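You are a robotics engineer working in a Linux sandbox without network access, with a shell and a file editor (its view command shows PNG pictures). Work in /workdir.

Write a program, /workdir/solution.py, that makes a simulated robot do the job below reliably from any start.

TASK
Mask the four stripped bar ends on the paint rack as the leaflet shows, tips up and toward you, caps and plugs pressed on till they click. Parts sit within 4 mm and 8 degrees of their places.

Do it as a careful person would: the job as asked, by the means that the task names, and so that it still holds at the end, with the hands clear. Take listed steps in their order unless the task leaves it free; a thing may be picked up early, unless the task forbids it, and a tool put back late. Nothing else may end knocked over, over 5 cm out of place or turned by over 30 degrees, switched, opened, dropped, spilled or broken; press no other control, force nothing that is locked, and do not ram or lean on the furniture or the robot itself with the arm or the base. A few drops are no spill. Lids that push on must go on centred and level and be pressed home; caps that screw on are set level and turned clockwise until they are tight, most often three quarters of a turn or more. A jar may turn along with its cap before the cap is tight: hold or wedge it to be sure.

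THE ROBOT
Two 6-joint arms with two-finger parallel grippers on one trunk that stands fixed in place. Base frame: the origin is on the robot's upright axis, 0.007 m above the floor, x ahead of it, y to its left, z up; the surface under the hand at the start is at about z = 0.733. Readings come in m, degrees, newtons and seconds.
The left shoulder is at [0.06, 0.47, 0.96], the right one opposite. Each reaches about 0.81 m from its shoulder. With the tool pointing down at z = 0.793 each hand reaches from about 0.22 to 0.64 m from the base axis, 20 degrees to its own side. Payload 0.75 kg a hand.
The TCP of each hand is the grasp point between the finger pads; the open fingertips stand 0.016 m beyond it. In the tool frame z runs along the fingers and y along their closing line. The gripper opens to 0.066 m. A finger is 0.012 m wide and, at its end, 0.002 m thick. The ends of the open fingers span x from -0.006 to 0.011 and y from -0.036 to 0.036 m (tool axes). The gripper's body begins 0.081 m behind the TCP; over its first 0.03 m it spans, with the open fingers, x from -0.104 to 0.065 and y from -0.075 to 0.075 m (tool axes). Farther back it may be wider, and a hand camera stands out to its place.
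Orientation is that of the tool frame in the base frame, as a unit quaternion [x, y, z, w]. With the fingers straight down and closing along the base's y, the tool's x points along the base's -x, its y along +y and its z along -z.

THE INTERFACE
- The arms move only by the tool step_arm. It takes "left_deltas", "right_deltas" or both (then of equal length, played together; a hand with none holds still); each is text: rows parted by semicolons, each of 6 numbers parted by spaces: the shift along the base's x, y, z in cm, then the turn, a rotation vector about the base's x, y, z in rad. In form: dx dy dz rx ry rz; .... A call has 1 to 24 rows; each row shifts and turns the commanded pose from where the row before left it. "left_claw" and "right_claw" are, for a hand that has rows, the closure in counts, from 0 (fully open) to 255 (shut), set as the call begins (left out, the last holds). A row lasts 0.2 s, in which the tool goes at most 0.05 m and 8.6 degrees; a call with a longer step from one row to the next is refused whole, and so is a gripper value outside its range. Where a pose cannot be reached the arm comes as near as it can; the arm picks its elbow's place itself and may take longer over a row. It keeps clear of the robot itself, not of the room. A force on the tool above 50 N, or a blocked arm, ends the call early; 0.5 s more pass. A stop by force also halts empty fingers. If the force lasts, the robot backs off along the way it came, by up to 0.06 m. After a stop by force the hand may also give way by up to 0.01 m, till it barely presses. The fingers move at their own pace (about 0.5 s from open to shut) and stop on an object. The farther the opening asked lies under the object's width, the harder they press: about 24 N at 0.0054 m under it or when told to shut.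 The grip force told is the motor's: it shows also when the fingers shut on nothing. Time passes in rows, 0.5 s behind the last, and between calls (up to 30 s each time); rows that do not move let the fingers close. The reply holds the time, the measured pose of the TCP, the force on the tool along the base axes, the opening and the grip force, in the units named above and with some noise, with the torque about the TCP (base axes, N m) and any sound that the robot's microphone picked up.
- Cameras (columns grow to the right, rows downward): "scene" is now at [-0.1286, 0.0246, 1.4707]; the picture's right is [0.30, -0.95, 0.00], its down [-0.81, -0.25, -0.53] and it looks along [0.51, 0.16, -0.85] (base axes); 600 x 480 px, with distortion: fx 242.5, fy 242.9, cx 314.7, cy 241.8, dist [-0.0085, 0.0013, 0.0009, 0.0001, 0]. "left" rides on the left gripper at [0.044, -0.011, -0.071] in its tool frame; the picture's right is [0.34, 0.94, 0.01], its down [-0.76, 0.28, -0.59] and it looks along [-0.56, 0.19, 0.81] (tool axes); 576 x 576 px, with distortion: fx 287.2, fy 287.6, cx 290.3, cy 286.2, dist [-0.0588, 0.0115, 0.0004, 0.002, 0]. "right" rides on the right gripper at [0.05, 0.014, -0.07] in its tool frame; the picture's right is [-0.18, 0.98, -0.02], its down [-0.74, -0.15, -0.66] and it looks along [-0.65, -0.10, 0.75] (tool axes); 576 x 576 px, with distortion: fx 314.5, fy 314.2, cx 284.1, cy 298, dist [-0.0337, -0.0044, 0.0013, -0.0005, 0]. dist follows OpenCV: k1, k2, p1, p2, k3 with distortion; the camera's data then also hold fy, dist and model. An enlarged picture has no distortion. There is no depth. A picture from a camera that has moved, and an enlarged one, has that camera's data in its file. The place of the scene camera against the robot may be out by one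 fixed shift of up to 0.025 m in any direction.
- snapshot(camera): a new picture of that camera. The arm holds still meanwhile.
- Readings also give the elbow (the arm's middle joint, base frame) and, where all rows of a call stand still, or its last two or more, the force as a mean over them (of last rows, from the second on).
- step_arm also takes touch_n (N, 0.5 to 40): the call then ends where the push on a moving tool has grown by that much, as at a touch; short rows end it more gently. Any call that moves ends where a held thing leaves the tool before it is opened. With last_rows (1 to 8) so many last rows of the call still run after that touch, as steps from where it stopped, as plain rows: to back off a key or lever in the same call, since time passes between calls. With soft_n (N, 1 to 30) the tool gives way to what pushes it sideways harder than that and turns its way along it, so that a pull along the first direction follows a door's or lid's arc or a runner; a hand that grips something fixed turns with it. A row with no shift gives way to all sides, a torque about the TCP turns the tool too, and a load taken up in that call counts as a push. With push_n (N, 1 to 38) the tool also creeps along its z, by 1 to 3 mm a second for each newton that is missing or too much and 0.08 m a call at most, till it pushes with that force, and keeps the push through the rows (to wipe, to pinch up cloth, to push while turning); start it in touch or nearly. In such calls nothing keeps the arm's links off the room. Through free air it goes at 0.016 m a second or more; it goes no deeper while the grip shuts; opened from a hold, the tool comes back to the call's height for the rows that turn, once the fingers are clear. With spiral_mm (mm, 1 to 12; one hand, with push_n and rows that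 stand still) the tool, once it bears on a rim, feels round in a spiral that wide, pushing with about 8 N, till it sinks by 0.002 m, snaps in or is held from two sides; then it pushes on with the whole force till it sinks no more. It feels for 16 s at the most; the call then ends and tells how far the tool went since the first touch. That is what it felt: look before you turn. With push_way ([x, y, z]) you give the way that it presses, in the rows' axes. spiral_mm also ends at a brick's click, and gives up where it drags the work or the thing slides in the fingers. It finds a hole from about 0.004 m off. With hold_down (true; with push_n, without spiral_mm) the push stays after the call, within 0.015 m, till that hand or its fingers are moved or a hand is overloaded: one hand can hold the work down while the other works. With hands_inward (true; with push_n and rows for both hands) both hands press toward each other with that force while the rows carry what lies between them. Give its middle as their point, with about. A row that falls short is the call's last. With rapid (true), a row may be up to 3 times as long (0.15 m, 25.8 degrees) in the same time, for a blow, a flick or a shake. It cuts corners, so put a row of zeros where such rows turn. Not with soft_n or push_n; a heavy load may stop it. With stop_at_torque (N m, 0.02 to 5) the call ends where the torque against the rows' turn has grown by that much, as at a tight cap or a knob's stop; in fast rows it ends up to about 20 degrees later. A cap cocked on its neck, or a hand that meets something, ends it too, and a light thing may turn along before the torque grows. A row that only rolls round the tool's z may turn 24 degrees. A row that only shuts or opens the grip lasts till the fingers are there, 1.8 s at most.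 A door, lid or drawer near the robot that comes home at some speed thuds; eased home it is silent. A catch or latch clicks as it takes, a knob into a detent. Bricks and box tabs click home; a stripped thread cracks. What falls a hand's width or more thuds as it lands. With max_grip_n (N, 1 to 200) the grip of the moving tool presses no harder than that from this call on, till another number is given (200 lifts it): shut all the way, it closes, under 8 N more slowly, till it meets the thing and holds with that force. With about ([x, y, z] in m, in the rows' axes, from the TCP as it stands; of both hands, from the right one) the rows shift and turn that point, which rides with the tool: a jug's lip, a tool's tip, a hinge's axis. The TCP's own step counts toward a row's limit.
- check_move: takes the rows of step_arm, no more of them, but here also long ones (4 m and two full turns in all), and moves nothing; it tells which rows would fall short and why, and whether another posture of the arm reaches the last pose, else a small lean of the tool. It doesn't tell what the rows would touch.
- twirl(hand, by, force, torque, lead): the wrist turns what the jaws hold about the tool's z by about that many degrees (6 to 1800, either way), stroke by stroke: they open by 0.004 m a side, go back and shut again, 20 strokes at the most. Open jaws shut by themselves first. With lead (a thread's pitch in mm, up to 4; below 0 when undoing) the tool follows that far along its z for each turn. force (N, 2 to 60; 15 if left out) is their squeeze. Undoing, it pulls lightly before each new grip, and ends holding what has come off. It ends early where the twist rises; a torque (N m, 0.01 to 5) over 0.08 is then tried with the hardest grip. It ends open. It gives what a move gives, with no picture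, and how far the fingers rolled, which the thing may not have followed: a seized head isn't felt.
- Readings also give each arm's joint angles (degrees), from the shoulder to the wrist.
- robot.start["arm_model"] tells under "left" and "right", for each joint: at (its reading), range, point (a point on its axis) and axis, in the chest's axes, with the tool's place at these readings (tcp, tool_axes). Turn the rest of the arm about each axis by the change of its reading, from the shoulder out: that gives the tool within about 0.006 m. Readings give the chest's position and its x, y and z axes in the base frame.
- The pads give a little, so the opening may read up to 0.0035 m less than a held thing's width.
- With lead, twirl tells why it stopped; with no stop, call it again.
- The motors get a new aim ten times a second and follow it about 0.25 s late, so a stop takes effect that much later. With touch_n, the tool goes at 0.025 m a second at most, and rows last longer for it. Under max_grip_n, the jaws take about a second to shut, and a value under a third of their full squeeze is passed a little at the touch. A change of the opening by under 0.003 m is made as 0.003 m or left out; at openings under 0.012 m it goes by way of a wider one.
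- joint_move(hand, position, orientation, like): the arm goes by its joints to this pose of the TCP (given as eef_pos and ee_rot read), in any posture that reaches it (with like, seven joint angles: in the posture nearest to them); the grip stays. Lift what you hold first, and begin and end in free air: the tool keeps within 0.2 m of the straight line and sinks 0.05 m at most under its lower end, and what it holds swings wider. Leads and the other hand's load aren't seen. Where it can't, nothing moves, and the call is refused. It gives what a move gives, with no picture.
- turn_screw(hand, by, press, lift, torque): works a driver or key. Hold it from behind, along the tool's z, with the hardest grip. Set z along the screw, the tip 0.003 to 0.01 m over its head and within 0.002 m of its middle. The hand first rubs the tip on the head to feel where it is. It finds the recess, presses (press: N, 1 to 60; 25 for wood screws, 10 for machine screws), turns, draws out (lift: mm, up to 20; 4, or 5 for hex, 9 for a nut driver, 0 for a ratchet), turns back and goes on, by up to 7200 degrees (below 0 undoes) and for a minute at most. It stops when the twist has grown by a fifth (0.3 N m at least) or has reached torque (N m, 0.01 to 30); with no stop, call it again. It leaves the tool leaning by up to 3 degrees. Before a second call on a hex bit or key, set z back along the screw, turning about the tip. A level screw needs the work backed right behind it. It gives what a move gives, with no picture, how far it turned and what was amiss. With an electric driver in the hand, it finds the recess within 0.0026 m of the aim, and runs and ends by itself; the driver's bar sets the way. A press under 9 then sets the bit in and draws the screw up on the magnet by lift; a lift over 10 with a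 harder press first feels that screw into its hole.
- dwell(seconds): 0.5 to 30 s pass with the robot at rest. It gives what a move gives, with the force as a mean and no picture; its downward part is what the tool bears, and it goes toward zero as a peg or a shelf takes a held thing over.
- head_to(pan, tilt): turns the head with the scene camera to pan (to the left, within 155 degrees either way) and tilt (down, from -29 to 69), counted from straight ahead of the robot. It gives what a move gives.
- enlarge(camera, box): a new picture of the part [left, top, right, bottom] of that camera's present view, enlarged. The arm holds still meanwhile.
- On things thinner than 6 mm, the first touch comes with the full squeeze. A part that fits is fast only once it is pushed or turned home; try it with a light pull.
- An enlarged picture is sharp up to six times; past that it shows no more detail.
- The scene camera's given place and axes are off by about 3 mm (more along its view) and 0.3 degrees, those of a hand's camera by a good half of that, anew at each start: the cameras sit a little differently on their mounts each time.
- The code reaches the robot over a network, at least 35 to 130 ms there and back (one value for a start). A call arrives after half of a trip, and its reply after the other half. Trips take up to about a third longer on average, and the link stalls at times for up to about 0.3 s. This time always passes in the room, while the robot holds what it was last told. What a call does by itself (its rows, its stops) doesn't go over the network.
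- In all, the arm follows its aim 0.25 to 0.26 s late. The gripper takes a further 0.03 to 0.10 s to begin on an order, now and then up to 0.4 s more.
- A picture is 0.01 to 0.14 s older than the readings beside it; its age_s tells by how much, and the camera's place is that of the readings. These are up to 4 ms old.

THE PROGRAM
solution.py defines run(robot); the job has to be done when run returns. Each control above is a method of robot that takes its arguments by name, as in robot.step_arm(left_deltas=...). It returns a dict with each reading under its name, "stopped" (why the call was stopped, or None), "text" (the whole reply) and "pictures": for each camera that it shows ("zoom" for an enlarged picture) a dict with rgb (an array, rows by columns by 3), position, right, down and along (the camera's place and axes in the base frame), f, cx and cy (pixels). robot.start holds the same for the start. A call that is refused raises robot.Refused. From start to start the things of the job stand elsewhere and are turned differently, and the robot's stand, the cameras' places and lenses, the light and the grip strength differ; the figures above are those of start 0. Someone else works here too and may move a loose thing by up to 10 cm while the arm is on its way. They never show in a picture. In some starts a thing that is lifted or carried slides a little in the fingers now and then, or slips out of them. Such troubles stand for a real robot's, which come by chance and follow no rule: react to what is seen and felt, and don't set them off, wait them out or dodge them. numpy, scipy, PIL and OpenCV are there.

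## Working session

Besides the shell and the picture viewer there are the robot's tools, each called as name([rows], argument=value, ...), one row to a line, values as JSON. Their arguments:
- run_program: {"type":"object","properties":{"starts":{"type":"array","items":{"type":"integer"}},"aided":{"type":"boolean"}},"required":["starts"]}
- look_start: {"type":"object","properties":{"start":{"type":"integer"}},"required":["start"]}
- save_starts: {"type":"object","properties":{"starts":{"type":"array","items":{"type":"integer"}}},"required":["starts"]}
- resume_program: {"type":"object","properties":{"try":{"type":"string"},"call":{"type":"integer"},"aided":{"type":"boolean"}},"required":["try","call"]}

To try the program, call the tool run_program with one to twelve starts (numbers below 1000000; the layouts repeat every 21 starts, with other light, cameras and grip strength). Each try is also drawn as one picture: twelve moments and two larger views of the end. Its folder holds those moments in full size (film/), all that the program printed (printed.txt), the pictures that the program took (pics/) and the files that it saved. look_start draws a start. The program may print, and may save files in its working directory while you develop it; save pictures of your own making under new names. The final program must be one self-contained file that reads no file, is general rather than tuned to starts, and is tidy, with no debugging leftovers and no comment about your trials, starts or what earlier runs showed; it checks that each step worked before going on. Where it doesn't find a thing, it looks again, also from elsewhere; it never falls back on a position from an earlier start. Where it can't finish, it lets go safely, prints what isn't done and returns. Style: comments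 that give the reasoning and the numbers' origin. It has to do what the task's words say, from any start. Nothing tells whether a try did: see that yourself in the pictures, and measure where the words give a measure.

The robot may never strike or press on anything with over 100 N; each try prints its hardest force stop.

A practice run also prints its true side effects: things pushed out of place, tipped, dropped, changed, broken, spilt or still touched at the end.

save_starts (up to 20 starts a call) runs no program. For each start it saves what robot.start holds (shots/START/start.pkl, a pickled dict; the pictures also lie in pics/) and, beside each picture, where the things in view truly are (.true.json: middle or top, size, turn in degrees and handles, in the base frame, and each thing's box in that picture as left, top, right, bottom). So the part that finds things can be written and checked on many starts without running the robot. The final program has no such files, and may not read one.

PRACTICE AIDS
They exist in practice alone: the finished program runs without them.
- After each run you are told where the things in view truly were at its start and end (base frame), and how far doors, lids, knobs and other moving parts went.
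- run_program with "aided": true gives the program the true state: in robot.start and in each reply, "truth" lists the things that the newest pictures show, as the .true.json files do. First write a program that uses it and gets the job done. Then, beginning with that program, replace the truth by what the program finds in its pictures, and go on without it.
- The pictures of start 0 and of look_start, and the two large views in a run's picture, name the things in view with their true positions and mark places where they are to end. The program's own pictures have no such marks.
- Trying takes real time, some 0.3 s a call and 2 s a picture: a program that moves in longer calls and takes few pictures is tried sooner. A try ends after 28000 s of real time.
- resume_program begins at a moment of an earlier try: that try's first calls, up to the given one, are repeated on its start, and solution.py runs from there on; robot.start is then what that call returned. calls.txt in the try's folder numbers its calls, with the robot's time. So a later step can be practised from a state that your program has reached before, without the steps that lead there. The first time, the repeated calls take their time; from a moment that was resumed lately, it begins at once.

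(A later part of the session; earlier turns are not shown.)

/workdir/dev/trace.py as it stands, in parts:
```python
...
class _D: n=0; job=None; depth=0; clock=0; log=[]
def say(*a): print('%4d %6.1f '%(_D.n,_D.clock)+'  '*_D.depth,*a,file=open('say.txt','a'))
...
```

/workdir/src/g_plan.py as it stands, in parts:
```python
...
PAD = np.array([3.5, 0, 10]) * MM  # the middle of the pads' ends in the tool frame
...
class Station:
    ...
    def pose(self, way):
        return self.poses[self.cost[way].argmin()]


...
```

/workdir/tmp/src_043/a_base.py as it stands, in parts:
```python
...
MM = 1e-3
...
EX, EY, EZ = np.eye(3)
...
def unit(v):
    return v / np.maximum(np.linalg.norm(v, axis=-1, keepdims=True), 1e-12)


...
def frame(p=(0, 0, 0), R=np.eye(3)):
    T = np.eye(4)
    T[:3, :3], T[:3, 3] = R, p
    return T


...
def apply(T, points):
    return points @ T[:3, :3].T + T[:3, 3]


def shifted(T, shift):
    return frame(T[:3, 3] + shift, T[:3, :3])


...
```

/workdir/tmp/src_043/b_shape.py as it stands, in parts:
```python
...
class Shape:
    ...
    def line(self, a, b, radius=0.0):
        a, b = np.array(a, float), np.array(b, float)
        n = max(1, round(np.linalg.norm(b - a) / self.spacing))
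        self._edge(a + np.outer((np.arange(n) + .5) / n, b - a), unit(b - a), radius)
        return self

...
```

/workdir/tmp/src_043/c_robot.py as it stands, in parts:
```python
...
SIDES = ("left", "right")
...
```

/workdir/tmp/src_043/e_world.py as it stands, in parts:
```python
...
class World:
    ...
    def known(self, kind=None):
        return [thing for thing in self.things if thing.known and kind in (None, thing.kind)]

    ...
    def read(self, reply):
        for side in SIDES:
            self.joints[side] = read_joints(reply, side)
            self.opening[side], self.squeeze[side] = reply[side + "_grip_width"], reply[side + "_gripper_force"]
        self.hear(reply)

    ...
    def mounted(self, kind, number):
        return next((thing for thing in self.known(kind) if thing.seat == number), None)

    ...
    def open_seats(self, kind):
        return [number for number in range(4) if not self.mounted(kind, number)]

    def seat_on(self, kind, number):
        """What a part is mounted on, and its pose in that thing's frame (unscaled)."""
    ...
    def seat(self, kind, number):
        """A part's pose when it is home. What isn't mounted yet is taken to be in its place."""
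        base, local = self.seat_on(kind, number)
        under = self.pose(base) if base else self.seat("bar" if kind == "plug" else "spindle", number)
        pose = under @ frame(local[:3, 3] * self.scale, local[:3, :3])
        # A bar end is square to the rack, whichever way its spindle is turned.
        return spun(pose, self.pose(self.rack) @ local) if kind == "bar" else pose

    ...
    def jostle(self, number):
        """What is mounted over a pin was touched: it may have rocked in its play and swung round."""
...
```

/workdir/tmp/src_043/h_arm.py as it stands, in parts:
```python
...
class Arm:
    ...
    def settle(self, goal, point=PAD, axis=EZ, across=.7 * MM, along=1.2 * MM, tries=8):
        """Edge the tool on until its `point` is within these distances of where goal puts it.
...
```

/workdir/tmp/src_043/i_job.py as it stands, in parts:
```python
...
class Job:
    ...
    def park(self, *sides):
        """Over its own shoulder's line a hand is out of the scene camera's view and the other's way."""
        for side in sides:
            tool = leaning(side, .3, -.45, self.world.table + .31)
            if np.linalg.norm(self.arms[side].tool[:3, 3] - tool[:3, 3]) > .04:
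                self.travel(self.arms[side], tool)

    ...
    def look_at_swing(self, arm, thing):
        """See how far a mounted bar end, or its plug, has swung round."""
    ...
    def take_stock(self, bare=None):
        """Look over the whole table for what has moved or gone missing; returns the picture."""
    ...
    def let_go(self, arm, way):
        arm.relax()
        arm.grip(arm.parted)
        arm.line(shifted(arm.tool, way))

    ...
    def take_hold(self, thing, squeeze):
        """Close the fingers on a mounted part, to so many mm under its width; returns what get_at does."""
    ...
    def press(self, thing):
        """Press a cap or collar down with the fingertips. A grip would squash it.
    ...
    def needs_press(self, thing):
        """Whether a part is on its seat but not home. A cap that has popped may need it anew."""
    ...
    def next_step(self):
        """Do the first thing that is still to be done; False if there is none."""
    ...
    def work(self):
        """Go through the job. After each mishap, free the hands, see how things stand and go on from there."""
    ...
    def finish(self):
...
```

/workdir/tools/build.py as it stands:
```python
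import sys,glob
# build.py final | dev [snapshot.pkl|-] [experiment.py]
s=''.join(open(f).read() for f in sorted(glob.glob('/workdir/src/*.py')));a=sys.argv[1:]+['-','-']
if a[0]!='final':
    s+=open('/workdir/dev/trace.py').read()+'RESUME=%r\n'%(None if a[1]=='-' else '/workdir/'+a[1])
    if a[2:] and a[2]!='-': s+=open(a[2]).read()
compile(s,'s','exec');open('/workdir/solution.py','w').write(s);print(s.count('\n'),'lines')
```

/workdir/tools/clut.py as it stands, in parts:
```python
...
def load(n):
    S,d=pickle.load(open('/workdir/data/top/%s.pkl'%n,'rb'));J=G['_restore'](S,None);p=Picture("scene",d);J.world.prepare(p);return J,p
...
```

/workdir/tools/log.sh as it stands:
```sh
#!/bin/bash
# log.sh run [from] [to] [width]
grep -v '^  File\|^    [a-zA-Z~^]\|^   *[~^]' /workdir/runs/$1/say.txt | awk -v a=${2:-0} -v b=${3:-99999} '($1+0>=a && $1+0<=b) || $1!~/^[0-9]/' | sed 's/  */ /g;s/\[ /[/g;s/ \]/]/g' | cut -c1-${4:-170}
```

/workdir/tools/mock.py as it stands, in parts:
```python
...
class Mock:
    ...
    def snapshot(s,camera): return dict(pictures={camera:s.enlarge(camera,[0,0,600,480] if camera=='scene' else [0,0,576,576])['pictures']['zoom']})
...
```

```bash
cd /workdir && cat > tmp/x.py <<'EOF'
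def experiment(J):
    W=J.world
    def measure(tag):
        for n in range(4): W.jostle(n)
        J.take_stock();out=tag
        for n in range(4):
            T=W.pose(W.rack)
            for k in ('spindle','bar','plug'):
                L=W.seat_on(k,n)[1];T=T@frame(L[:3,3]*W.scale,L[:3,:3])
            mid=EZ*13*MM*W.scale;P=apply(W.pose(W.mounted('plug',n)),mid);d=W.pose(W.rack)[:3,:3].T@(P-apply(T,mid))/MM
            out+='  %.1f/%.1f'%(d[1],d[2])
        r=J.robot.snapshot(camera='scene')
        print(out,dict(W.snaps),dict(W.pops));_pk.dump(r.get('truth'),open('truth_%s.pkl'%tag,'wb'))
    measure('start')
    for n in (2,3):
        cap=W.mounted('cap',n);W.pops[n]+=1;J.snap_force[cap]=12;J.press(cap);W.pops[n]-=1
    measure('pressed')
    for n in (2,0):
        plug=W.mounted('plug',n)
        arm,tool,way=J.take_hold(plug,2.5)
        goal=shifted(tool,EZ*(6 if n==2 else 4)*MM);arm.line(goal,4*MM);arm.settle(goal,PAD,EZ,2*MM,.7*MM,tries=4)
        J.let_go(arm,way);J.look_at_swing(arm,plug)
    measure('lifted')
EOF
python tools/build.py dev runs/043_start461/s0842.pkl tmp/x.py
```

```text
2916 lines
```

resume_program(try="043_start461", call=842, aided=true)

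```text
start 461: the program ran to its end; ended at 1548 s after 83 calls; force stops 0; side effects: none; picture: runs/044_start461/film.png
truly, at the start (base frame, m): wooden spindle middle [0.346, 0.127, 0.778], turned 83.0 degrees; masking collar middle [0.426, -0.087, 0.744], turned -20.0 degrees; stripped bar end middle [0.543, 0.102, 0.762], turned -160.0 degrees; wooden spindle middle [0.412, 0.222, 0.778], turned 25.0 degrees; masking collar middle [0.468, -0.055, 0.744], turned -64.0 degrees; stripped bar end middle [0.323, -0.025, 0.762], turned -88.0 degrees; wooden spindle middle [0.338, -0.194, 0.778], turned -33.0 degrees; masking collar middle [0.398, 0.084, 0.744], turned 107.0 degrees; stripped bar end middle [0.527, -0.25, 0.762], turned 161.0 degrees; wooden spindle middle [0.297, -0.341, 0.778], turned 167.0 degrees; masking collar middle [0.369, -0.329, 0.744], turned -153.0 degrees; stripped bar end middle [0.546, -0.338, 0.762], turned -173.0 degrees; masking cap middle [0.341, 0.222, 0.748], turned 127.0 degrees; masking plug middle [0.613, 0.198, 0.759], turned -28.0 degrees; masking cap middle [0.542, -0.03, 0.748], turned 129.0 degrees; masking plug middle [0.564, 0.197, 0.759], turned -125.0 degrees
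truly, at the end (base frame, m): wooden spindle middle [0.597, -0.11, 0.798], turned 51.0 degrees; masking collar middle [0.599, 0.024, 0.796], turned 51.0 degrees; stripped bar end middle [0.551, 0.026, 0.823], turned 178.0 degrees; wooden spindle middle [0.598, 0.024, 0.798], turned -18.0 degrees; masking collar middle [0.596, -0.177, 0.796], turned -69.0 degrees; stripped bar end middle [0.549, -0.11, 0.823], turned -180.0 degrees; wooden spindle middle [0.596, -0.177, 0.798], turned 22.0 degrees; masking collar middle [0.597, -0.11, 0.796], turned 94.0 degrees; stripped bar end middle [0.55, -0.044, 0.822], turned -179.0 degrees; stripped bar end middle [0.548, -0.176, 0.823], turned 179.0 degrees; masking cap middle [0.597, 0.024, 0.836], turned 100.0 degrees; masking plug middle [0.469, -0.11, 0.839], turned -2.0 degrees; masking cap middle [0.596, -0.043, 0.836], turned 119.0 degrees; masking plug middle [0.467, -0.176, 0.839], turned 88.0 degrees; masking cap middle [0.595, -0.177, 0.836], turned 74.0 degrees; masking plug middle [0.47, 0.028, 0.839], turned 126.0 degrees
start  0.2/-3.9  -1.5/-3.3  -1.9/-6.7  0.4/-4.1 {None: 0, 2: 3, 1: 2, 0: 2, 3: 2} {None: 0, 2: 1, 1: 0, 0: 0, 3: 0}
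pressed  0.2/-4.0  -1.5/-3.3  -3.1/-6.3  3.3/-4.2 {None: 0, 2: 3, 1: 2, 0: 2, 3: 2} {None: 0, 2: 1, 1: 0, 0: 0, 3: 0}
lifted  -0.3/-3.9  -1.5/-3.3  -4.7/-6.5  3.3/-4.2 {None: 0, 2: 3, 1: 2, 0: 2, 3: 2} {None: 0, 2: 1, 1: 0, 0: 0, 3: 0}
```

```bash
cd /workdir && python - <<'EOF'
import pickle,json,glob
t=pickle.load(open('runs/044_start461/truth_start.pkl','rb'))
L=t if isinstance(t,list) else sum([v if isinstance(v,list) else [v] for v in t.values()],[])
for x in L:
    if 'spindle' not in str(x)[:60] or x is L[0]: print(str(x)[:230])
f=sorted(glob.glob('shots/20/pics/*scene*.true.json')+glob.glob('shots/230/pics/*scene*.true.json'));print(f)
if f:
    d=json.load(open(f[0]));d=d if isinstance(d,list) else sum([v for v in d.values() if isinstance(v,list)],[])
    seen=set()
    for x in d:
        k=str(x)[:30]
        if k not in seen: seen.add(k);print(str(x)[:230])
EOF
```

```text
{'name': 'wooden spindle', 'centre': [0.597, -0.11, 0.798], 'size': [0.03, 0.03, 0.078], 'yaw': 51.0, 'tilt': 1, 'foot_top_z': [0.759, 0.837]}
{'name': 'masking collar', 'centre': [0.599, 0.024, 0.796], 'size': [0.036, 0.036, 0.01], 'yaw': 52.0, 'tilt': 2, 'foot_top_z': [0.791, 0.802]}
{'name': 'stripped bar end', 'centre': [0.551, 0.024, 0.823], 'size': [0.097, 0.036, 0.142], 'yaw': 179.0, 'tilt': 52, 'foot_top_z': [0.741, 0.904]}
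{'name': 'masking collar', 'centre': [0.596, -0.177, 0.796], 'size': [0.036, 0.036, 0.01], 'yaw': -70.0, 'tilt': 2, 'foot_top_z': [0.791, 0.802]}
{'name': 'stripped bar end', 'centre': [0.549, -0.11, 0.823], 'size': [0.097, 0.036, 0.142], 'yaw': -180.0, 'tilt': 52, 'foot_top_z': [0.741, 0.904]}
{'name': 'masking collar', 'centre': [0.597, -0.11, 0.796], 'size': [0.036, 0.036, 0.01], 'yaw': 94.0, 'tilt': 2, 'foot_top_z': [0.791, 0.802]}
{'name': 'stripped bar end', 'centre': [0.55, -0.043, 0.822], 'size': [0.097, 0.036, 0.142], 'yaw': -180.0, 'tilt': 53, 'foot_top_z': [0.741, 0.903]}
{'name': 'masking collar', 'centre': [0.598, -0.043, 0.797], 'size': [0.036, 0.036, 0.01], 'yaw': -88.0, 'tilt': 3, 'foot_top_z': [0.791, 0.803]}
{'name': 'stripped bar end', 'centre': [0.548, -0.176, 0.823], 'size': [0.097, 0.036, 0.142], 'yaw': 179.0, 'tilt': 52, 'foot_top_z': [0.741, 0.904]}
{'name': 'masking cap', 'centre': [0.597, 0.024, 0.836], 'size': [0.036, 0.036, 0.017], 'yaw': 101.0, 'tilt': 1, 'foot_top_z': [0.827, 0.845]}
{'name': 'masking plug', 'centre': [0.469, -0.11, 0.839], 'size': [0.024, 0.024, 0.029], 'yaw': -2.0, 'tilt': 52, 'foot_top_z': [0.821, 0.858]}
{'name': 'masking cap', 'centre': [0.596, -0.043, 0.836], 'size': [0.036, 0.036, 0.017], 'yaw': 117.0, 'tilt': 4, 'foot_top_z': [0.826, 0.846]}
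{'name': 'masking plug', 'centre': [0.468, -0.175, 0.839], 'size': [0.024, 0.024, 0.029], 'yaw': 88.0, 'tilt': 52, 'foot_top_z': [0.821, 0.858]}
[]
```

```bash
cd /workdir && cat > tmp/x.py <<'EOF'
def experiment(J):
    W=J.world
    def truth(tag,y):
        r=J.robot.snapshot(camera='scene');t=r['truth'];L=t if isinstance(t,list) else sum([v if isinstance(v,list) else [v] for v in t.values()],[])
        print(tag,'snaps',W.snaps[2],'pops',W.pops[2],[(x['name'].split()[1],x['centre'][2],x.get('tilt')) for x in L if 'centre' in x and abs(x['centre'][1]-y)<.02])
    cap=W.mounted('cap',2);y=W.pose(cap)[1,3]
    truth('start',y)
    arm,tool,way=J.take_hold(cap,3)
    truth('held',y)
    for dz in (2,4,7):
        goal=shifted(tool,EZ*dz*MM);arm.settle(goal,PAD,EZ,1.5*MM,.7*MM,tries=3);truth('up%d'%dz,y)
    arm.settle(tool,PAD,EZ,1.5*MM,.7*MM,tries=3);J.let_go(arm,way);J.park(*SIDES);truth('end',y)
EOF
python tools/build.py dev runs/043_start461/s0842.pkl tmp/x.py
```

```text
2905 lines
```

resume_program(try="043_start461", call=842, aided=true)

```text
start 461: the program ran to its end; ended at 1467 s after 25 calls; force stops 0; side effects: none; picture: runs/045_start461/film.png
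truly, at the start (base frame, m): wooden spindle middle [0.346, 0.127, 0.778], turned 83.0 degrees; masking collar middle [0.426, -0.087, 0.744], turned -20.0 degrees; stripped bar end middle [0.543, 0.102, 0.762], turned -160.0 degrees; wooden spindle middle [0.412, 0.222, 0.778], turned 25.0 degrees; masking collar middle [0.468, -0.055, 0.744], turned -64.0 degrees; stripped bar end middle [0.323, -0.025, 0.762], turned -88.0 degrees; wooden spindle middle [0.338, -0.194, 0.778], turned -33.0 degrees; masking collar middle [0.398, 0.084, 0.744], turned 107.0 degrees; stripped bar end middle [0.527, -0.25, 0.762], turned 161.0 degrees; wooden spindle middle [0.297, -0.341, 0.778], turned 167.0 degrees; masking collar middle [0.369, -0.329, 0.744], turned -153.0 degrees; stripped bar end middle [0.546, -0.338, 0.762], turned -173.0 degrees; masking cap middle [0.341, 0.222, 0.748], turned 127.0 degrees; masking plug middle [0.613, 0.198, 0.759], turned -28.0 degrees; masking cap middle [0.542, -0.03, 0.748], turned 129.0 degrees; masking plug middle [0.564, 0.197, 0.759], turned -125.0 degrees
truly, at the end (base frame, m): masking collar middle [0.599, 0.024, 0.796], turned 52.0 degrees; stripped bar end middle [0.551, 0.024, 0.823], turned 179.0 degrees; wooden spindle middle [0.598, 0.024, 0.798], turned -17.0 degrees; stripped bar end middle [0.549, -0.11, 0.823], turned -180.0 degrees; stripped bar end middle [0.55, -0.042, 0.822], turned 178.0 degrees; wooden spindle middle [0.598, -0.043, 0.798], turned -78.0 degrees; masking collar middle [0.598, -0.043, 0.797], turned -90.0 degrees; stripped bar end middle [0.548, -0.176, 0.823], turned 179.0 degrees; masking cap middle [0.597, 0.024, 0.836], turned 101.0 degrees; masking plug middle [0.469, -0.11, 0.839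], turned -2.0 degrees; masking cap middle [0.596, -0.043, 0.836], turned 116.0 degrees; masking plug middle [0.468, -0.175, 0.839], turned 88.0 degrees; masking cap middle [0.595, -0.177, 0.836], turned 74.0 degrees; masking plug middle [0.47, 0.026, 0.84], turned 126.0 degrees; masking cap middle [0.596, -0.11, 0.836], turned -121.0 degrees; masking plug middle [0.469, -0.04, 0.837], turned -110.0 degrees
start snaps 3 pops 1 [('bar', 0.822, 53), ('cap', 0.836, 4), ('plug', 0.837, 53)]
held snaps 3 pops 1 [('bar', 0.822, 53), ('spindle', 0.798, 1), ('collar', 0.797, 3), ('cap', 0.836, 4), ('plug', 0.837, 53)]
up2 snaps 3 pops 1 [('bar', 0.822, 53), ('spindle', 0.798, 1), ('collar', 0.797, 3), ('cap', 0.836, 4), ('plug', 0.837, 53)]
up4 snaps 3 pops 1 [('bar', 0.828, 52), ('spindle', 0.803, 2), ('collar', 0.802, 3), ('cap', 0.841, 3), ('plug', 0.846, 52)]
up7 snaps 3 pops 1 [('bar', 0.837, 52), ('spindle', 0.812, 2), ('collar', 0.811, 3), ('cap', 0.85, 3), ('plug', 0.854, 52)]
end snaps 3 pops 1 [('bar', 0.822, 53), ('spindle', 0.798, 1), ('collar', 0.797, 3), ('cap', 0.836, 3), ('plug', 0.837, 53)]
```

```bash
cd /workdir && ls runs/043_start461/s04*.pkl && cat > tmp/x.py <<'EOF'
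OFF={0:12,1:4,2:8,3:10.5}
_ps=press_stroke
def press_stroke(world,thing):
    first,last,up=_ps(world,thing)
    if thing.kind=='cap' and _D.job.tries[thing]<=1:
        back=-unit(world.pose(world.mounted('bar',thing.seat))[:3,0]*[1,1,0])*OFF[thing.seat]*MM*world.scale
        first,last=shifted(first,back),shifted(last,back)
    return first,last,up
def experiment(J):
    W=J.world
    def truth(tag,n):
        y=W.seat('cap',n)[1,3];J.park(*SIDES)
        r=J.robot.snapshot(camera='scene');t=r['truth'];L=t if isinstance(t,list) else sum([v if isinstance(v,list) else [v] for v in t.values()],[])
        print(tag,n,'snaps',W.snaps[n],'pops',W.pops[n],[(x['name'].split()[1],x['centre'][2],x.get('tilt')) for x in L if 'centre' in x and abs(x['centre'][1]-y)<.02 and x['centre'][2]>.78])
    while W.open_seats('cap') or any(J.needs_press(c) for c in W.known('cap')): J.next_step()
    for n in range(4):
        c=W.mounted('cap',n);truth('off %s tries %d force %s'%(OFF[n],J.tries[c],J.snap_force.get(c)),n)
    J.work();J.finish()
    for n in range(4): truth('end',n)
EOF
grep -n "PLAN (cap" runs/043_start461/say.txt | cut -c1-150
```

```text
runs/043_start461/s0447.pkl
runs/043_start461/s0491.pkl
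291: 268  467.2  PLAN (cap0,carry(right 2.8 pitch 8 from [ 0.518 -0.143  0.739] to [ 0.36 -0.2   0.74]),None) cpu 15.4
312: 280  509.7  PLAN (cap1,carry(right 3.2 pitch 32 from [ 0.546 -0.036  0.739] to [0.38 0.12 0.74]),None) cpu 11.0
483: 447  783.2  PLAN (cap3,carry(right 1.4 pitch 32 from [ 0.689 -0.41   0.74 ] to [ 0.6   -0.116  0.828]),1) cpu 0.9
526: 491  850.5  PLAN (cap0,carry(right 1.4 pitch 16 from [ 0.359 -0.199  0.74 ] to [ 0.598 -0.183  0.828]),0) cpu 0.9
569: 527  906.1  PLAN (cap1,carry(right 1.6 pitch 40 from [0.381 0.116 0.74 ] to [ 0.601 -0.049  0.828]),2) cpu 0.8
612: 568  964.8  PLAN (cap2,carry(left 2.1 pitch 48 from [0.348 0.218 0.74 ] to [0.603 0.018 0.828]),3) cpu 0.4
```

```bash
cd /workdir && python tools/build.py dev runs/043_start461/s0447.pkl tmp/x.py && cp tmp/x.py tmp/x_offpress.py
```

```text
2912 lines
```

resume_program(try="043_start461", call=447, aided=true)

```text
start 461: the program ran to its end; ended at 1536 s after 365 calls; force stops 0; side effects: none; picture: runs/046_start461/film.png
truly, at the start (base frame, m): wooden spindle middle [0.346, 0.127, 0.778], turned 83.0 degrees; masking collar middle [0.426, -0.087, 0.744], turned -20.0 degrees; stripped bar end middle [0.543, 0.102, 0.762], turned -160.0 degrees; wooden spindle middle [0.412, 0.222, 0.778], turned 25.0 degrees; masking collar middle [0.468, -0.055, 0.744], turned -64.0 degrees; stripped bar end middle [0.323, -0.025, 0.762], turned -88.0 degrees; wooden spindle middle [0.338, -0.194, 0.778], turned -33.0 degrees; masking collar middle [0.398, 0.084, 0.744], turned 107.0 degrees; stripped bar end middle [0.527, -0.25, 0.762], turned 161.0 degrees; wooden spindle middle [0.297, -0.341, 0.778], turned 167.0 degrees; masking collar middle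 [0.369, -0.329, 0.744], turned -153.0 degrees; stripped bar end middle [0.546, -0.338, 0.762], turned -173.0 degrees; masking cap middle [0.341, 0.222, 0.748], turned 127.0 degrees; masking plug middle [0.613, 0.198, 0.759], turned -28.0 degrees; masking cap middle [0.542, -0.03, 0.748], turned 129.0 degrees; masking plug middle [0.564, 0.197, 0.759], turned -125.0 degrees
truly, at the end (base frame, m): wooden spindle middle [0.597, -0.11, 0.798], turned 51.0 degrees; masking collar middle [0.599, 0.024, 0.797], turned 49.0 degrees; stripped bar end middle [0.551, 0.026, 0.822], turned 178.0 degrees; wooden spindle middle [0.598, 0.024, 0.798], turned -19.0 degrees; masking collar middle [0.596, -0.177, 0.796], turned -72.0 degrees; stripped bar end middle [0.549, -0.109, 0.823], turned 179.0 degrees; wooden spindle middle [0.596, -0.177, 0.798], turned 19.0 degrees; masking collar middle [0.597, -0.11, 0.796], turned 94.0 degrees; stripped bar end middle [0.55, -0.042, 0.823], turned 179.0 degrees; stripped bar end middle [0.549, -0.175, 0.823], turned 177.0 degrees; masking cap middle [0.597, 0.024, 0.836], turned 99.0 degrees; masking plug middle [0.469, -0.109, 0.839], turned 61.0 degrees; masking cap middle [0.597, -0.043, 0.836], turned 114.0 degrees; masking plug middle [0.469, -0.041, 0.839], turned -142.0 degrees; masking cap middle [0.595, -0.177, 0.836], turned 168.0 degrees; masking plug middle [0.528, -0.049, 0.754], turned -126.0 degrees
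off 12 tries 1 force 12 0 snaps 1 pops 0 [('collar', 0.796, 2), ('spindle', 0.798, 1), ('bar', 0.823, 52)]
off 4 tries 1 force 15 1 snaps 1 pops 0 [('spindle', 0.798, 1), ('bar', 0.823, 52), ('collar', 0.796, 2)]
off 8 tries 1 force 12 2 snaps 1 pops 0 [('bar', 0.823, 52), ('spindle', 0.798, 1), ('collar', 0.796, 2), ('cap', 0.836, 1)]
off 10.5 tries 1 force 12 3 snaps 1 pops 0 [('collar', 0.796, 2), ('bar', 0.823, 52), ('spindle', 0.798, 1), ('cap', 0.836, 1)]
Setback: the plug doesn't show on its seat
Setback: no hand can get at a plug
Setback: no hand can get at a plug
Setback: no hand can get at a plug
Setback: no hand can get at a plug
Setback: no hand can get at a plug
Setback: no hand can get at a plug
Setback: no hand can get at a plug
Setback: no hand can get at a plug
Not done: no plug on pin 1
end 0 snaps 1 pops 0 [('collar', 0.796, 2), ('spindle', 0.798, 1), ('bar', 0.823, 52)]
end 1 snaps 2 pops 0 [('spindle', 0.798, 1), ('bar', 0.823, 52), ('collar', 0.796, 2), ('plug', 0.839, 52)]
end 2 snaps 2 pops 0 [('bar', 0.823, 52), ('spindle', 0.798, 1), ('collar', 0.796, 2), ('cap', 0.836, 1), ('plug', 0.839, 52)]
end 3 snaps 3 pops 1 [('collar', 0.797, 4), ('bar', 0.822, 54), ('spindle', 0.798, 1), ('cap', 0.836, 4)]
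```

```bash
cd /workdir && n=$(grep -m1 "MISHAP" runs/046_start461/say.txt | awk '{print $1}'); echo $n; tools/log.sh 046_start461 $((n-42)) $((n+1)) 200 | grep -v " see "; grep "bear_on" runs/046_start461/say.txt | head -4 | cut -c1-200
```

```text
655
 616 1023.0 free_hands
 616 1023.0 take_stock
 616 1023.0 overview
 622 1023.0 sight bar2 q 0.76 #13/26 [1.8 0.3 -1.4] [-0.1 -0. 1.2]
 622 1023.0 sight bar3 q 0.69 #12/26 [-0.6 -0.1 -0.8] [-1.3 0.2 -0.5]
 622 1023.0 sight bar0 q 0.84 #12/26 [0.8 -0.1 1.9] [0.1 0.8 -0.9]
 622 1023.0 sight bar1 q 0.80 #13/26 [0.3 -0.6 -0.8] [-1.4 0.7 -0.5]
 622 1023.0 search_by_hand ..
 622 1023.0 take_stock
 622 1023.0 overview
 628 1023.0 sight bar2 q 0.81 #12/26 [0.5 0.4 1.8] [0.4 0.4 -0.]
 628 1023.0 sight bar3 q 0.68 #13/26 [-0.3 -0. -0.] [-0.3 0.1 -0.]
 628 1023.0 sight bar0 q 0.83 #12/26 [1.1 -0.1 1.9] [0.1 0.3 0.]
 628 1023.0 sight bar1 q 0.80 #13/26 [-0.2 -0.5 0.9] [-0.2 0.4 0.2]
 628 1023.0 search_by_hand ..
 628 1023.0 PLAN (plug2,carry(left 1.2 pitch 8 from [0.521 0.19 0.745] to [0.487 0.023 0.832]),3) cpu 1.5
 628 1023.0 pick left plug2 carry(left 1.2 pitch 8 from [0.521 0.19 0.745] to [0.487 0.023 0.832])
 630 1036.2 travel left [0.523 0.19 0.822] [-3.3 -0.8 -4.8] [0.5 0.3 -0.] q [-33. 42. 74. 5. 58. -30.] cpu 0.1
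 632 1038.1 line [0.5229 0.1899 0.8133] [0.3 1.2 -0.5] [-0.1 0.3 0.2] F [-0.7 -0.2 4.7] w 33.8/0.2
 633 1040.6 line [0.5229 0.19 0.7783] [0.4 -0. 0.7] [-0.3 0.3 0.2] F [5. -2.1 4.8] w 33.8/0.1
 636 1044.4 settle 3 [-0.3 0.1 -0.8] [0.4 0.1 -0.1] q [-33. 46. 74. 5. 53. -30.]
 637 1046.3 grip 15.9 F [-12.3 8.1 2.5] w 21.6/31.5
 638 1048.8 line [0.5226 0.1894 0.8203] [1. -1.7 2.6] [-0.2 -0.3 -0.] F [2.6 -0.2 -8.3] w 21.6/31.4
 639 1048.8 sight plug2 q 0.66 #58/69 [1.1 0.2 -1.] [-0.5 -0. 0.]
 639 1048.8 held plug2 [5.2 0. 30.2] [0.4 -0. -0.1] w 21.6
 639 1048.8 mount left plug2 carry(left 1.2 pitch 8 from [0.521 0.19 0.745] to [0.487 0.023 0.832]) 3
 641 1059.2 travel left [0.439 0.026 0.868] [-2.3 -0.1 -2.2] [0.2 0.3 0.1] q [-61. 39. 80. 52. 48. 89.] cpu 0.1
 642 1059.2 sight plug2 q 0.71 #57/69 [0.5 0.1 -0.5] [-0.1 -0.3 -0.]
 642 1059.2 held plug2 [5. 0.1 30.5] [0.5 -0.3 -0.1] w 21.6
 642 1059.2 sight bar2 q 0.82 #5/10 [-0.2 -0. 0.4] [-0.7 0.3 -0.1]
 643 1061.7 line [0.4469 0.0249 0.862] [0.9 -0.4 -0.1] [0.1 -0.1 0.] F [-7.2 10.5 2.5] w 22.3/32.6
 643 1061.7 settle 0 [0.9 -0.4 -0.1] [0.1 -0.1 0.] q [-61. 41. 78. 53. 48. 89.]
 644 1061.7 sight plug2 q 0.87 #35/69 [-1.1 -0.1 1.] [0.5 0.6 0.]
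 644 1061.7 held plug2 [5.6 0.1 30.] [0.2 0.2 0.] w 22.3
 644 1061.7 sight bar2 q 0.79 #5/10 [0. 0.1 0.1] [-0.2 0. -0.1]
 646 1064.6 settle 2 [-0.4 0.4 0.7] [-0.3 -0.1 -0.3] q [-60. 41. 78. 52. 47. 90.]
 649 1069.2 !! None ['heard: pop']
 651 1072.6 !! None ['heard: snap']
 651 1072.6 slide 11.2/3.0 10.7/4.6 9.0/5.1* 9.0/4.9* 8.9/4.1*
 653 1075.1 !! None ['heard: thud']
 653 1075.1 grip 33.9 F [-9.1 16.4 2.1] w 34.6/0.0
 654 1077.2 line [0.4335 0.0189 0.8771] [1.2 -4. 1.1] [-0.2 -0.3 -0.4] F [9. -16.3 -5.7] w 34.6/0.2
 655 1077.2 sight plug2 None None
 655 1077.2 sight plug2 None None
 655 1077.2 sight plug2 None None
 655 1077.2 MISHAP the plug doesn't show on its seat
 655 1077.2 free_hands
 655 1077.2 take_stock
 655 1077.2 overview
 500  843.4    bear_on 0.4/0.3:5N -0.1/1.0:9N -0.1/1.5:13N -0.2/1.4:15N -0.6/2.9:16N -0.5/3.1:2N
 538  902.9    bear_on 0.3/0.7:8N -0.0/1.5:9N -0.3/2.2:10N -0.1/2.0:0N
 573  953.8    bear_on -0.1/1.2:6N -0.3/1.3:11N -0.8/2.2:14N -0.7/3.4:2N
 608 1013.3    bear_on -1.4/1.2:8N -1.6/1.7:11N -2.4/3.1:14N -2.3/3.3:3N
```

```bash
cd /workdir && cat > tools/plugs.py <<'EOF'
# plug insertions: the slides before pops, and the outcome by the first step's sideways error
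import re,glob,sys,numpy as np
R=[]
for f in sorted(sum((glob.glob('/workdir/runs/%s_start*/say.txt'%a) for a in sys.argv[1:]),[])):
    for blk in open(f).read().split('PLAN')[1:]:
        m=re.search(r' mount (\w+) plug\d carry\(\w+ ([\d.]+) pitch (-?\d+)',blk)
        if not m or ' slide ' not in blk: continue
        post=blk[m.end():].split(' inspect ')[0].split('free_hands')[0]
        ev=[re.sub(r"!! None \['heard: (\w+)'\]",lambda k:k[1].upper(),' '.join(l.split()[2:])) for l in post.split('\n') if re.search(' slide | bear_on |heard',l)]
        first=[e for e in ev if e.startswith('slide')][0];st=[(float(a),float(b)) for a,b in re.findall(r'(-?[\d.]+)/([\d.]+)',first)]
        if not st: continue
        R.append((st[0][1],max(b for a,b in st),'POP' in ev,post.count(' settle ')>2))
        if 'POP' in ev or R[-1][3]: print(f[14:26],m[1][0],m[3],' | '.join(e[:62] for e in ev).replace('slide ','').replace('bear_on','B')[:210])
e=np.array(R,float);print(len(e))
for c in(0,1): print([('<%g'%b,int(((e[:,c]>=a)&(e[:,c]<b)).sum()),*e[(e[:,c]>=a)&(e[:,c]<b),2:].sum(0).astype(int).tolist()) for a,b in((0,1),(1,1.5),(1.5,2),(2,2.5),(2.5,3),(3,4),(4,20))])
EOF
python tools/plugs.py 028 04[1236]
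```

```text
028_start230 l 8 10.0/1.1 8.4/1.7 | -0.4/2.6 | POP | SNAP | SNAP | B -1.7/1.3:1N -2.8/2.9:13N -4.2/3.5:20N -3.7/3.3:1N
028_start230 r 8 10.9/0.7 7.9/1.8 | 0.2/1.9 | SNAP | B -1.6/1.9:2N -2.2/2.1:10N -2.6/2.4:15N -3.0/3.3:19N -4.
028_start237 r 8 9.1/0.8 7.3/0.7 | -0.7/3.2 | POP | SNAP | B -0.9/2.8:7N -2.0/2.6:14N -2.6/2.1:19N -1.7/0.9:-3N
028_start238 l 8 11.2/2.6 7.8/0.6 7.2/0.7 | 1.2/2.5 | SNAP | B -2.2/5.0:8N -2.8/6.7:17N -4.5/7.6:25N -5.3/6.8:23N -3. | POP | SNAP
041_start430 l 8 9.8/1.2 6.7/1.3 | 0.2/2.4 | POP | SNAP | B -1.4/4.2:-2N -2.2/5.1:9N -3.0/5.1:18N -1.7/4.0:-2N
041_start431 l 8 8.5/0.3 6.1/2.9 | 0.8/2.4 | POP | SNAP | B -1.7/1.9:-1N -2.4/3.9:1N -3.4/2.6:18N -2.6/3.0:5N | SNAP
041_start433 r 8 10.1/1.4 6.5/1.8 | 1.4/1.5 | SNAP | B -1.5/1.5:7N -2.0/1.4:11N -2.9/2.4:18N -3.9/2.8:23N -3.
041_start434 r 24 8.7/0.3 7.6/0.5 | 2.0/1.5 1.7/2.2 | B -0.7/10.2:16N -0.5/9.0:15N | 10.0/0.6 8.1/1.9 6.6/1.2 | 1.9/1.6 | POP | SNAP | B -1.1/2.9:-9N -2.3/4.8:11N -2.8/4.0:19N -1.3/4.0:1N
041_start436 l 56 9.7/0.8 9.1/0.7 2.8/4.2* | | B -0.8/9.1:17N -0.4/8.9:11N | 7.5/0.4 5.9/0.6 | 1.1/0.5 | SNAP | B -0.9/1.8:4N -1.9/2.4:5N -2.9/2.5:12N -3.9/3.1:12N -3.0
041_start440 l 8 POP | 11.3/3.0 10.5/1.9 8.7/4.3* 8.5/4.8* | 6.6/4.7 6.6/5.7* | SNAP | B 7.8/3.2:13N 7.5/3.0:15N 6.9/1.8:24N 6.7/1.4:28N -6.2/1
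042_start452 r 56 8.6/0.5 7.5/1.0 6.9/0.7 | 0.9/1.8 | POP | SNAP | SNAP | B 0.1/0.5:-3N -1.0/0.3:-4N -1.2/0.6:23N -2.4/1.8:23N -1.
042_start455 r 24 9.1/1.4 6.8/1.8 | 1.0/1.1 | SNAP | B -1.3/3.3:8N -2.2/4.7:18N -3.0/6.2:23N -4.2/8.4:28N -3.
042_start457 l 48 10.2/0.9 8.8/1.5 6.4/0.6 | 1.0/1.6 | POP | SNAP | B -0.9/0.4:-3N -1.0/0.4:7N -1.4/0.5:15N -2.8/1.5:22N -2. | SNAP
043_start446 r 16 10.7/3.7 7.8/1.0 6.4/1.5 | 3.1/2.9 -0.2/1.6 | B -2.4/3.8:10N -3.1/5.7:18N -3.6/9.2:28N -2.1/9.1:0N | 9.2/2.0 6.8/0.6 | 1.6/1.3 | SNAP | B -1.8/2.3:6N -2.4/2.6:12N -3.3/4.0:19N -3.8/7.2:33N -5.
043_start461 l 8 11.4/1.8 6.7/1.8 | 1.3/1.1 | POP | SNAP | SNAP | B -1.3/0.8:-2N -1.7/2.1:3N -2.1/2.5:18N -2.5/2.1:24N -2.
043_start479 l 8 8.9/0.8 6.2/1.4 | 0.6/2.4 | POP | !! None ['heard: snap, snap'] | B -1.3/3.8:0N -2.2/2.4:13N -3.2/2.6:16N -2.3/2.6:-2N
046_start461 l 8 POP | SNAP | 11.2/3.0 10.7/4.6 9.0/5.1* 9.0/4.9* 8.9/4.1* | THUD
188
[('<1', 65, 6, 3), ('<1.5', 52, 2, 2), ('<2', 36, 1, 0), ('<2.5', 14, 0, 0), ('<3', 10, 1, 0), ('<4', 10, 2, 1), ('<20', 1, 0, 0)]
[('<1', 19, 2, 1), ('<1.5', 41, 3, 0), ('<2', 58, 3, 3), ('<2.5', 20, 0, 0), ('<3', 16, 2, 0), ('<4', 14, 0, 1), ('<20', 20, 2, 1)]
```

```bash
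cd /workdir && tools/log.sh 043_start461 778 842 150 | grep -v " see \|sight bar\|overview\|search_by"; grep -c " square " runs/04[123]_*/say.txt | awk -F: '{s+=$2} END{print s, NR}'
```

```text
 778 1324.8 square bar2
 780 1336.7 travel left [0.438 0.033 0.866] [-2.1 0.3 -1.9] [-0.1 -0.1 0.1] q [-61. 37. 84. 56. 45. 86.] cpu 0.1
 781 1336.7 sight plug2 q 0.92 #9/18 [-0.5 0.8 0.5] [-0.2 0.1 0.7]
 782 1338.7 line [0.4421 0.0314 0.8625] [1.3 1. -0.1] [0.1 -0. -0.1] F [-8.8 14.6 2.4] w 33.5/0.0
 783 1340.8 line [0.4603 0.0293 0.8486] [0.9 -0.3 -0.2] [0.3 -0.1 0.1] F [-9.4 13.3 3.5] w 33.5/0.0
 783 1340.8 settle 0 [0.1 -0.2 0.4] [0.3 -0.1 0.1] q [-59. 42. 79. 55. 44. 89.]
 784 1342.6 grip 24.4 F [-8.4 14.8 2.1] w 23.8/0.8
 785 1344.5 line [0.4606 0.0208 0.848] [0.1 1.4 0.] [0.1 -0. -0.2] F [-5.9 13. 2.9] w 23.8/0.6
 786 1345.7 settle 1 [0.2 -0.3 0.1] [-0.5 0. -0.3] q [-60. 44. 75. 53. 47. 88.]
 787 1346.8 grip 33.9 F [-0.4 1.2 2.4] w 33.8/0.1
 788 1348.9 line [0.4368 0.0223 0.8669] [-0.2 -0.7 -0.2] [0.3 -0.1 -0.2] F [9.2 -15. -6.8] w 33.8/0.0
 789 1348.9 sight plug2 q 0.92 #9/18 [0. 0.2 0.] [-0.3 0.1 0.7]
 789 1348.9 take_stock
 791 1359.1 travel left [0.3 0.45 1.049] [1. 2.5 3.2] [0.1 -0.5 0.1] q [-4. -23. 114. 0. 88. -4.] cpu 0.1
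 797 1359.1 square bar3
 799 1369.8 travel right [0.434 -0.182 0.869] [-2.7 -0. -3.5] [-0.2 0.5 0.1] q [56. 24. 120. 83. -47. -42.] cpu 0.1
 800 1369.8 sight plug3 q 0.92 #8/18 [-0.5 -0.3 -0.3] [-0.5 -0.2 -0.8]
 801 1371.8 line [0.4396 -0.1822 0.8659] [0.2 -0.4 -0.1] [0.1 0.5 -0.4] F [-7.8 -9.1 3.6] w 34.6/0.1
 802 1373.9 line [0.4579 -0.1821 0.852] [-0.7 1.5 0.2] [0.1 -0.2 0.1] F [-6.9 -7.1 5.4] w 34.6/0.0
 806 1379.0 settle 4 [1.1 -0.6 0.3] [0.4 0.1 0.] q [52. 28. 117. 78. -45. -39.]
 807 1380.8 grip 24.4 F [0.5 -1. 2.7] w 23.8/1.2
 808 1382.7 line [0.4588 -0.1797 0.8514] [0.6 -2. -0.9] [-0.2 -0. 0.] F [-4.9 -11. 4.7] w 23.8/0.8
 812 1387.8 settle 4 [0.5 0.4 -0.7] [0.3 -0.1 0.6] q [52. 29. 116. 79. -45. -40.]
 813 1389.1 grip 33.9 F [-0.4 -2.3 2.7] w 33.8/0.1
 814 1391.4 line [0.4351 -0.1794 0.8695] [0.5 1.6 1.] [0.6 -0.1 -0.1] F [8.9 9.5 -8.3] w 33.8/0.1
 815 1391.4 sight plug3 q 0.94 #9/18 [0.1 -0.1 -0.4] [-0.1 -0. 0.7]
 815 1391.4 take_stock
 817 1400.1 travel right [0.3 -0.45 1.05] [0. 1.9 2.6] [0. -0.5 0.6] q [5. -23. 114. -0. 88. 5.] cpu 0.1
 823 1400.1 square bar1
 825 1409.7 travel right [0.434 -0.121 0.866] [-0.6 -3.7 -4.4] [0.2 -0.1 -0.8] q [56. 27. 104. -64. 40. -77.] cpu 0.1
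 826 1409.7 sight plug0 q 0.92 #9/18 [-0.9 -0.4 0.2] [-0.2 0.4 0.8]
 827 1411.8 line [0.4385 -0.1203 0.8631] [-0.2 1.3 0.1] [-0.1 -0.1 0.6] F [-8.4 -11.5 3.4] w 33.8/0.1
 828 1413.9 line [0.4568 -0.1197 0.8492] [0. 1. 0.7] [0.1 0.2 0.3] F [-8.1 -11.4 3.1] w 33.8/0.0
 829 1415.2 settle 1 [0.1 -0.9 0.1] [-0.3 -0.2 -0.2] q [53. 31. 100. -65. 38. -78.]
 830 1416.5 grip 24.4 F [-3.5 -5. 3.3] w 25.9/0.0
 831 1418.4 line [0.4576 -0.1131 0.8487] [0.4 -0. -0.5] [0.3 0.2 -0.2] F [-8.1 -12.2 2.2] w 25.9/0.2
 831 1418.4 settle 0 [0.4 -0. -0.5] [0.3 0.2 -0.2] q [54. 32. 97. -62. 41. -78.]
 832 1420.3 grip 33.9 F [2.8 1. 0.6] w 33.8/0.1
 833 1422.6 line [0.4338 -0.1141 0.8663] [0.4 1.2 0.4] [-0.2 -0.3 0.2] F [9.9 12.3 -6.8] w 33.8/0.1
 834 1422.6 sight plug0 q 0.93 #8/18 [0.5 1.1 -0.1] [-0.5 0.1 -0.8]
 834 1422.6 take_stock
 836 1430.5 travel right [0.3 -0.45 1.05] [0.5 -0.6 3.5] [-0.2 -0.5 0.] q [5. -23. 114. -0. 88. 5.] cpu 0.0
 842 1430.5 free_hands
 842 1430.5 END cpu 106 real 1307
95 36
```

```bash
cd /workdir && sed "s/if 'POP' in ev or R\[-1\]\[3\]: print/if '*' in first or R[-1][1]>3.9: print/; s/\[:210\]/[:150]/; s/e\[:62\]/e[:56] if e[0]=='s' else e[:22]/" tools/plugs.py > tmp/p2.py && python tmp/p2.py 028 04[123] | head -34 | cut -c10-
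```

```text
232 l 8 10.0/0.9 7.2/0.2 7.4/1.8 3.6/5.2* | | SNAP | B -1.0/5.0:9N -1
238 l 16 9.4/1.6 7.8/0.4 7.9/0.8 5.2/4.8* | 0.4/2.0 | SNAP | B -1.7/3.4:7N -2
435 r 8 9.4/4.1 9.3/4.0 4.8/4.5* | 1.1/3.1 | SNAP | B -1.8/3.5:9N -2
436 l 56 9.7/0.8 9.1/0.7 2.8/4.2* | | B -0.8/9.1:17N - | 7.5/0.4 5.9/0.6 | 1.1/0.5 | SNAP | B -0.9/1.8:4N -1
439 l 8 8.6/0.6 8.4/0.8 2.2/3.9* | | SNAP | B -1.1/1.8:7N -2
440 l 8 POP | 11.3/3.0 10.5/1.9 8.7/4.3* 8.5/4.8* | 6.6/4.7 6.6/5.7* | SNAP | B 7.8/3.2:13N 7.
441 l 56 11.4/1.1 9.6/1.7 9.5/1.5 5.1/3.9* | 0.1/0.7 | SNAP | B -0.7/1.2:11N -
442 r 8 11.3/1.1 8.0/2.3 8.0/1.4 2.4/6.3* | | SNAP | B -2.4/4.6:5N -2
442 l 48 8.4/1.1 8.1/1.1 2.1/4.0* | | SNAP | B -0.9/5.9:14N -
444 r 8 10.0/2.8 9.2/2.8 2.7/6.2* | | SNAP | B -2.0/7.5:7N -2
445 r 8 10.5/0.6 7.7/1.4 7.8/0.8 3.2/4.7* | | SNAP | B -0.8/3.8:9N -1
450 l 16 9.9/2.5 6.8/4.0 | 1.0/4.0 | SNAP | B 0.0/0.3:7N -1.
453 r 8 10.4/0.6 8.7/1.2 8.5/2.1 2.3/4.1* | | SNAP | B -1.5/4.3:9N -1
455 r 32 9.2/0.1 8.4/0.2 8.1/0.6 2.9/5.2* | | SNAP | B -1.6/6.7:12N -
457 r 24 10.4/1.3 7.9/0.9 7.6/0.6 2.9/5.9* | | SNAP | B -0.4/9.5:17N -
457 l 8 8.9/1.9 7.7/1.0 7.7/1.0 4.3/3.6* | 0.5/2.5 | SNAP | B -1.9/0.2:4N -2
460 l 8 9.5/0.7 8.0/1.5 8.1/0.4 3.9/3.1* | | SNAP | B -2.1/3.3:3N -2
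448 l 8 9.8/1.4 8.8/4.0 8.8/2.8 4.2/5.7* | -0.6/1.4 | SNAP | B -1.2/1.8:8N -1
448 l 8 9.7/1.6 9.1/1.7 2.3/5.1* | | SNAP | B -1.4/9.0:13N -
449 l 16 9.6/2.0 9.1/2.2 1.8/5.6* | | SNAP | B -0.7/8.7:11N -
459 l 8 9.6/1.1 8.9/1.3 8.8/1.8 3.2/4.6* | | SNAP | B -1.1/6.2:11N -
461 r 8 9.9/1.2 9.6/1.7 8.7/2.2* 7.1/4.1* | 1.7/2.5 | SNAP | B -1.7/4.2:1N -2
471 l 8 9.2/0.7 7.8/0.4 7.8/0.2 3.1/5.7* | | SNAP | B -0.6/7.4:12N -
473 r 56 10.8/1.2 9.6/0.5 8.7/0.9 8.5/1.0 6.4/2.6* | 3.2/1.4 3.2/1.3 0.8/2.0* | SNAP | B -0.3/1.7:2N -1
479 l 8 8.1/1.2 7.8/1.8 2.3/3.1* | | SNAP | B -2.4/1.1:2N -2

5, 6, 3), ('<1.5', 51, 2, 2), ('<2', 35, 1, 0), ('<2.5', 13, 0, 0), ('<3', 10, 1, 0), ('<4', 9, 1, 1), ('<20', 1, 0, 0)]
9, 2, 1), ('<1.5', 40, 3, 0), ('<2', 58, 3, 3), ('<2.5', 19, 0, 0), ('<3', 15, 2, 0), ('<4', 14, 0, 1), ('<20', 19, 1, 1)]
```

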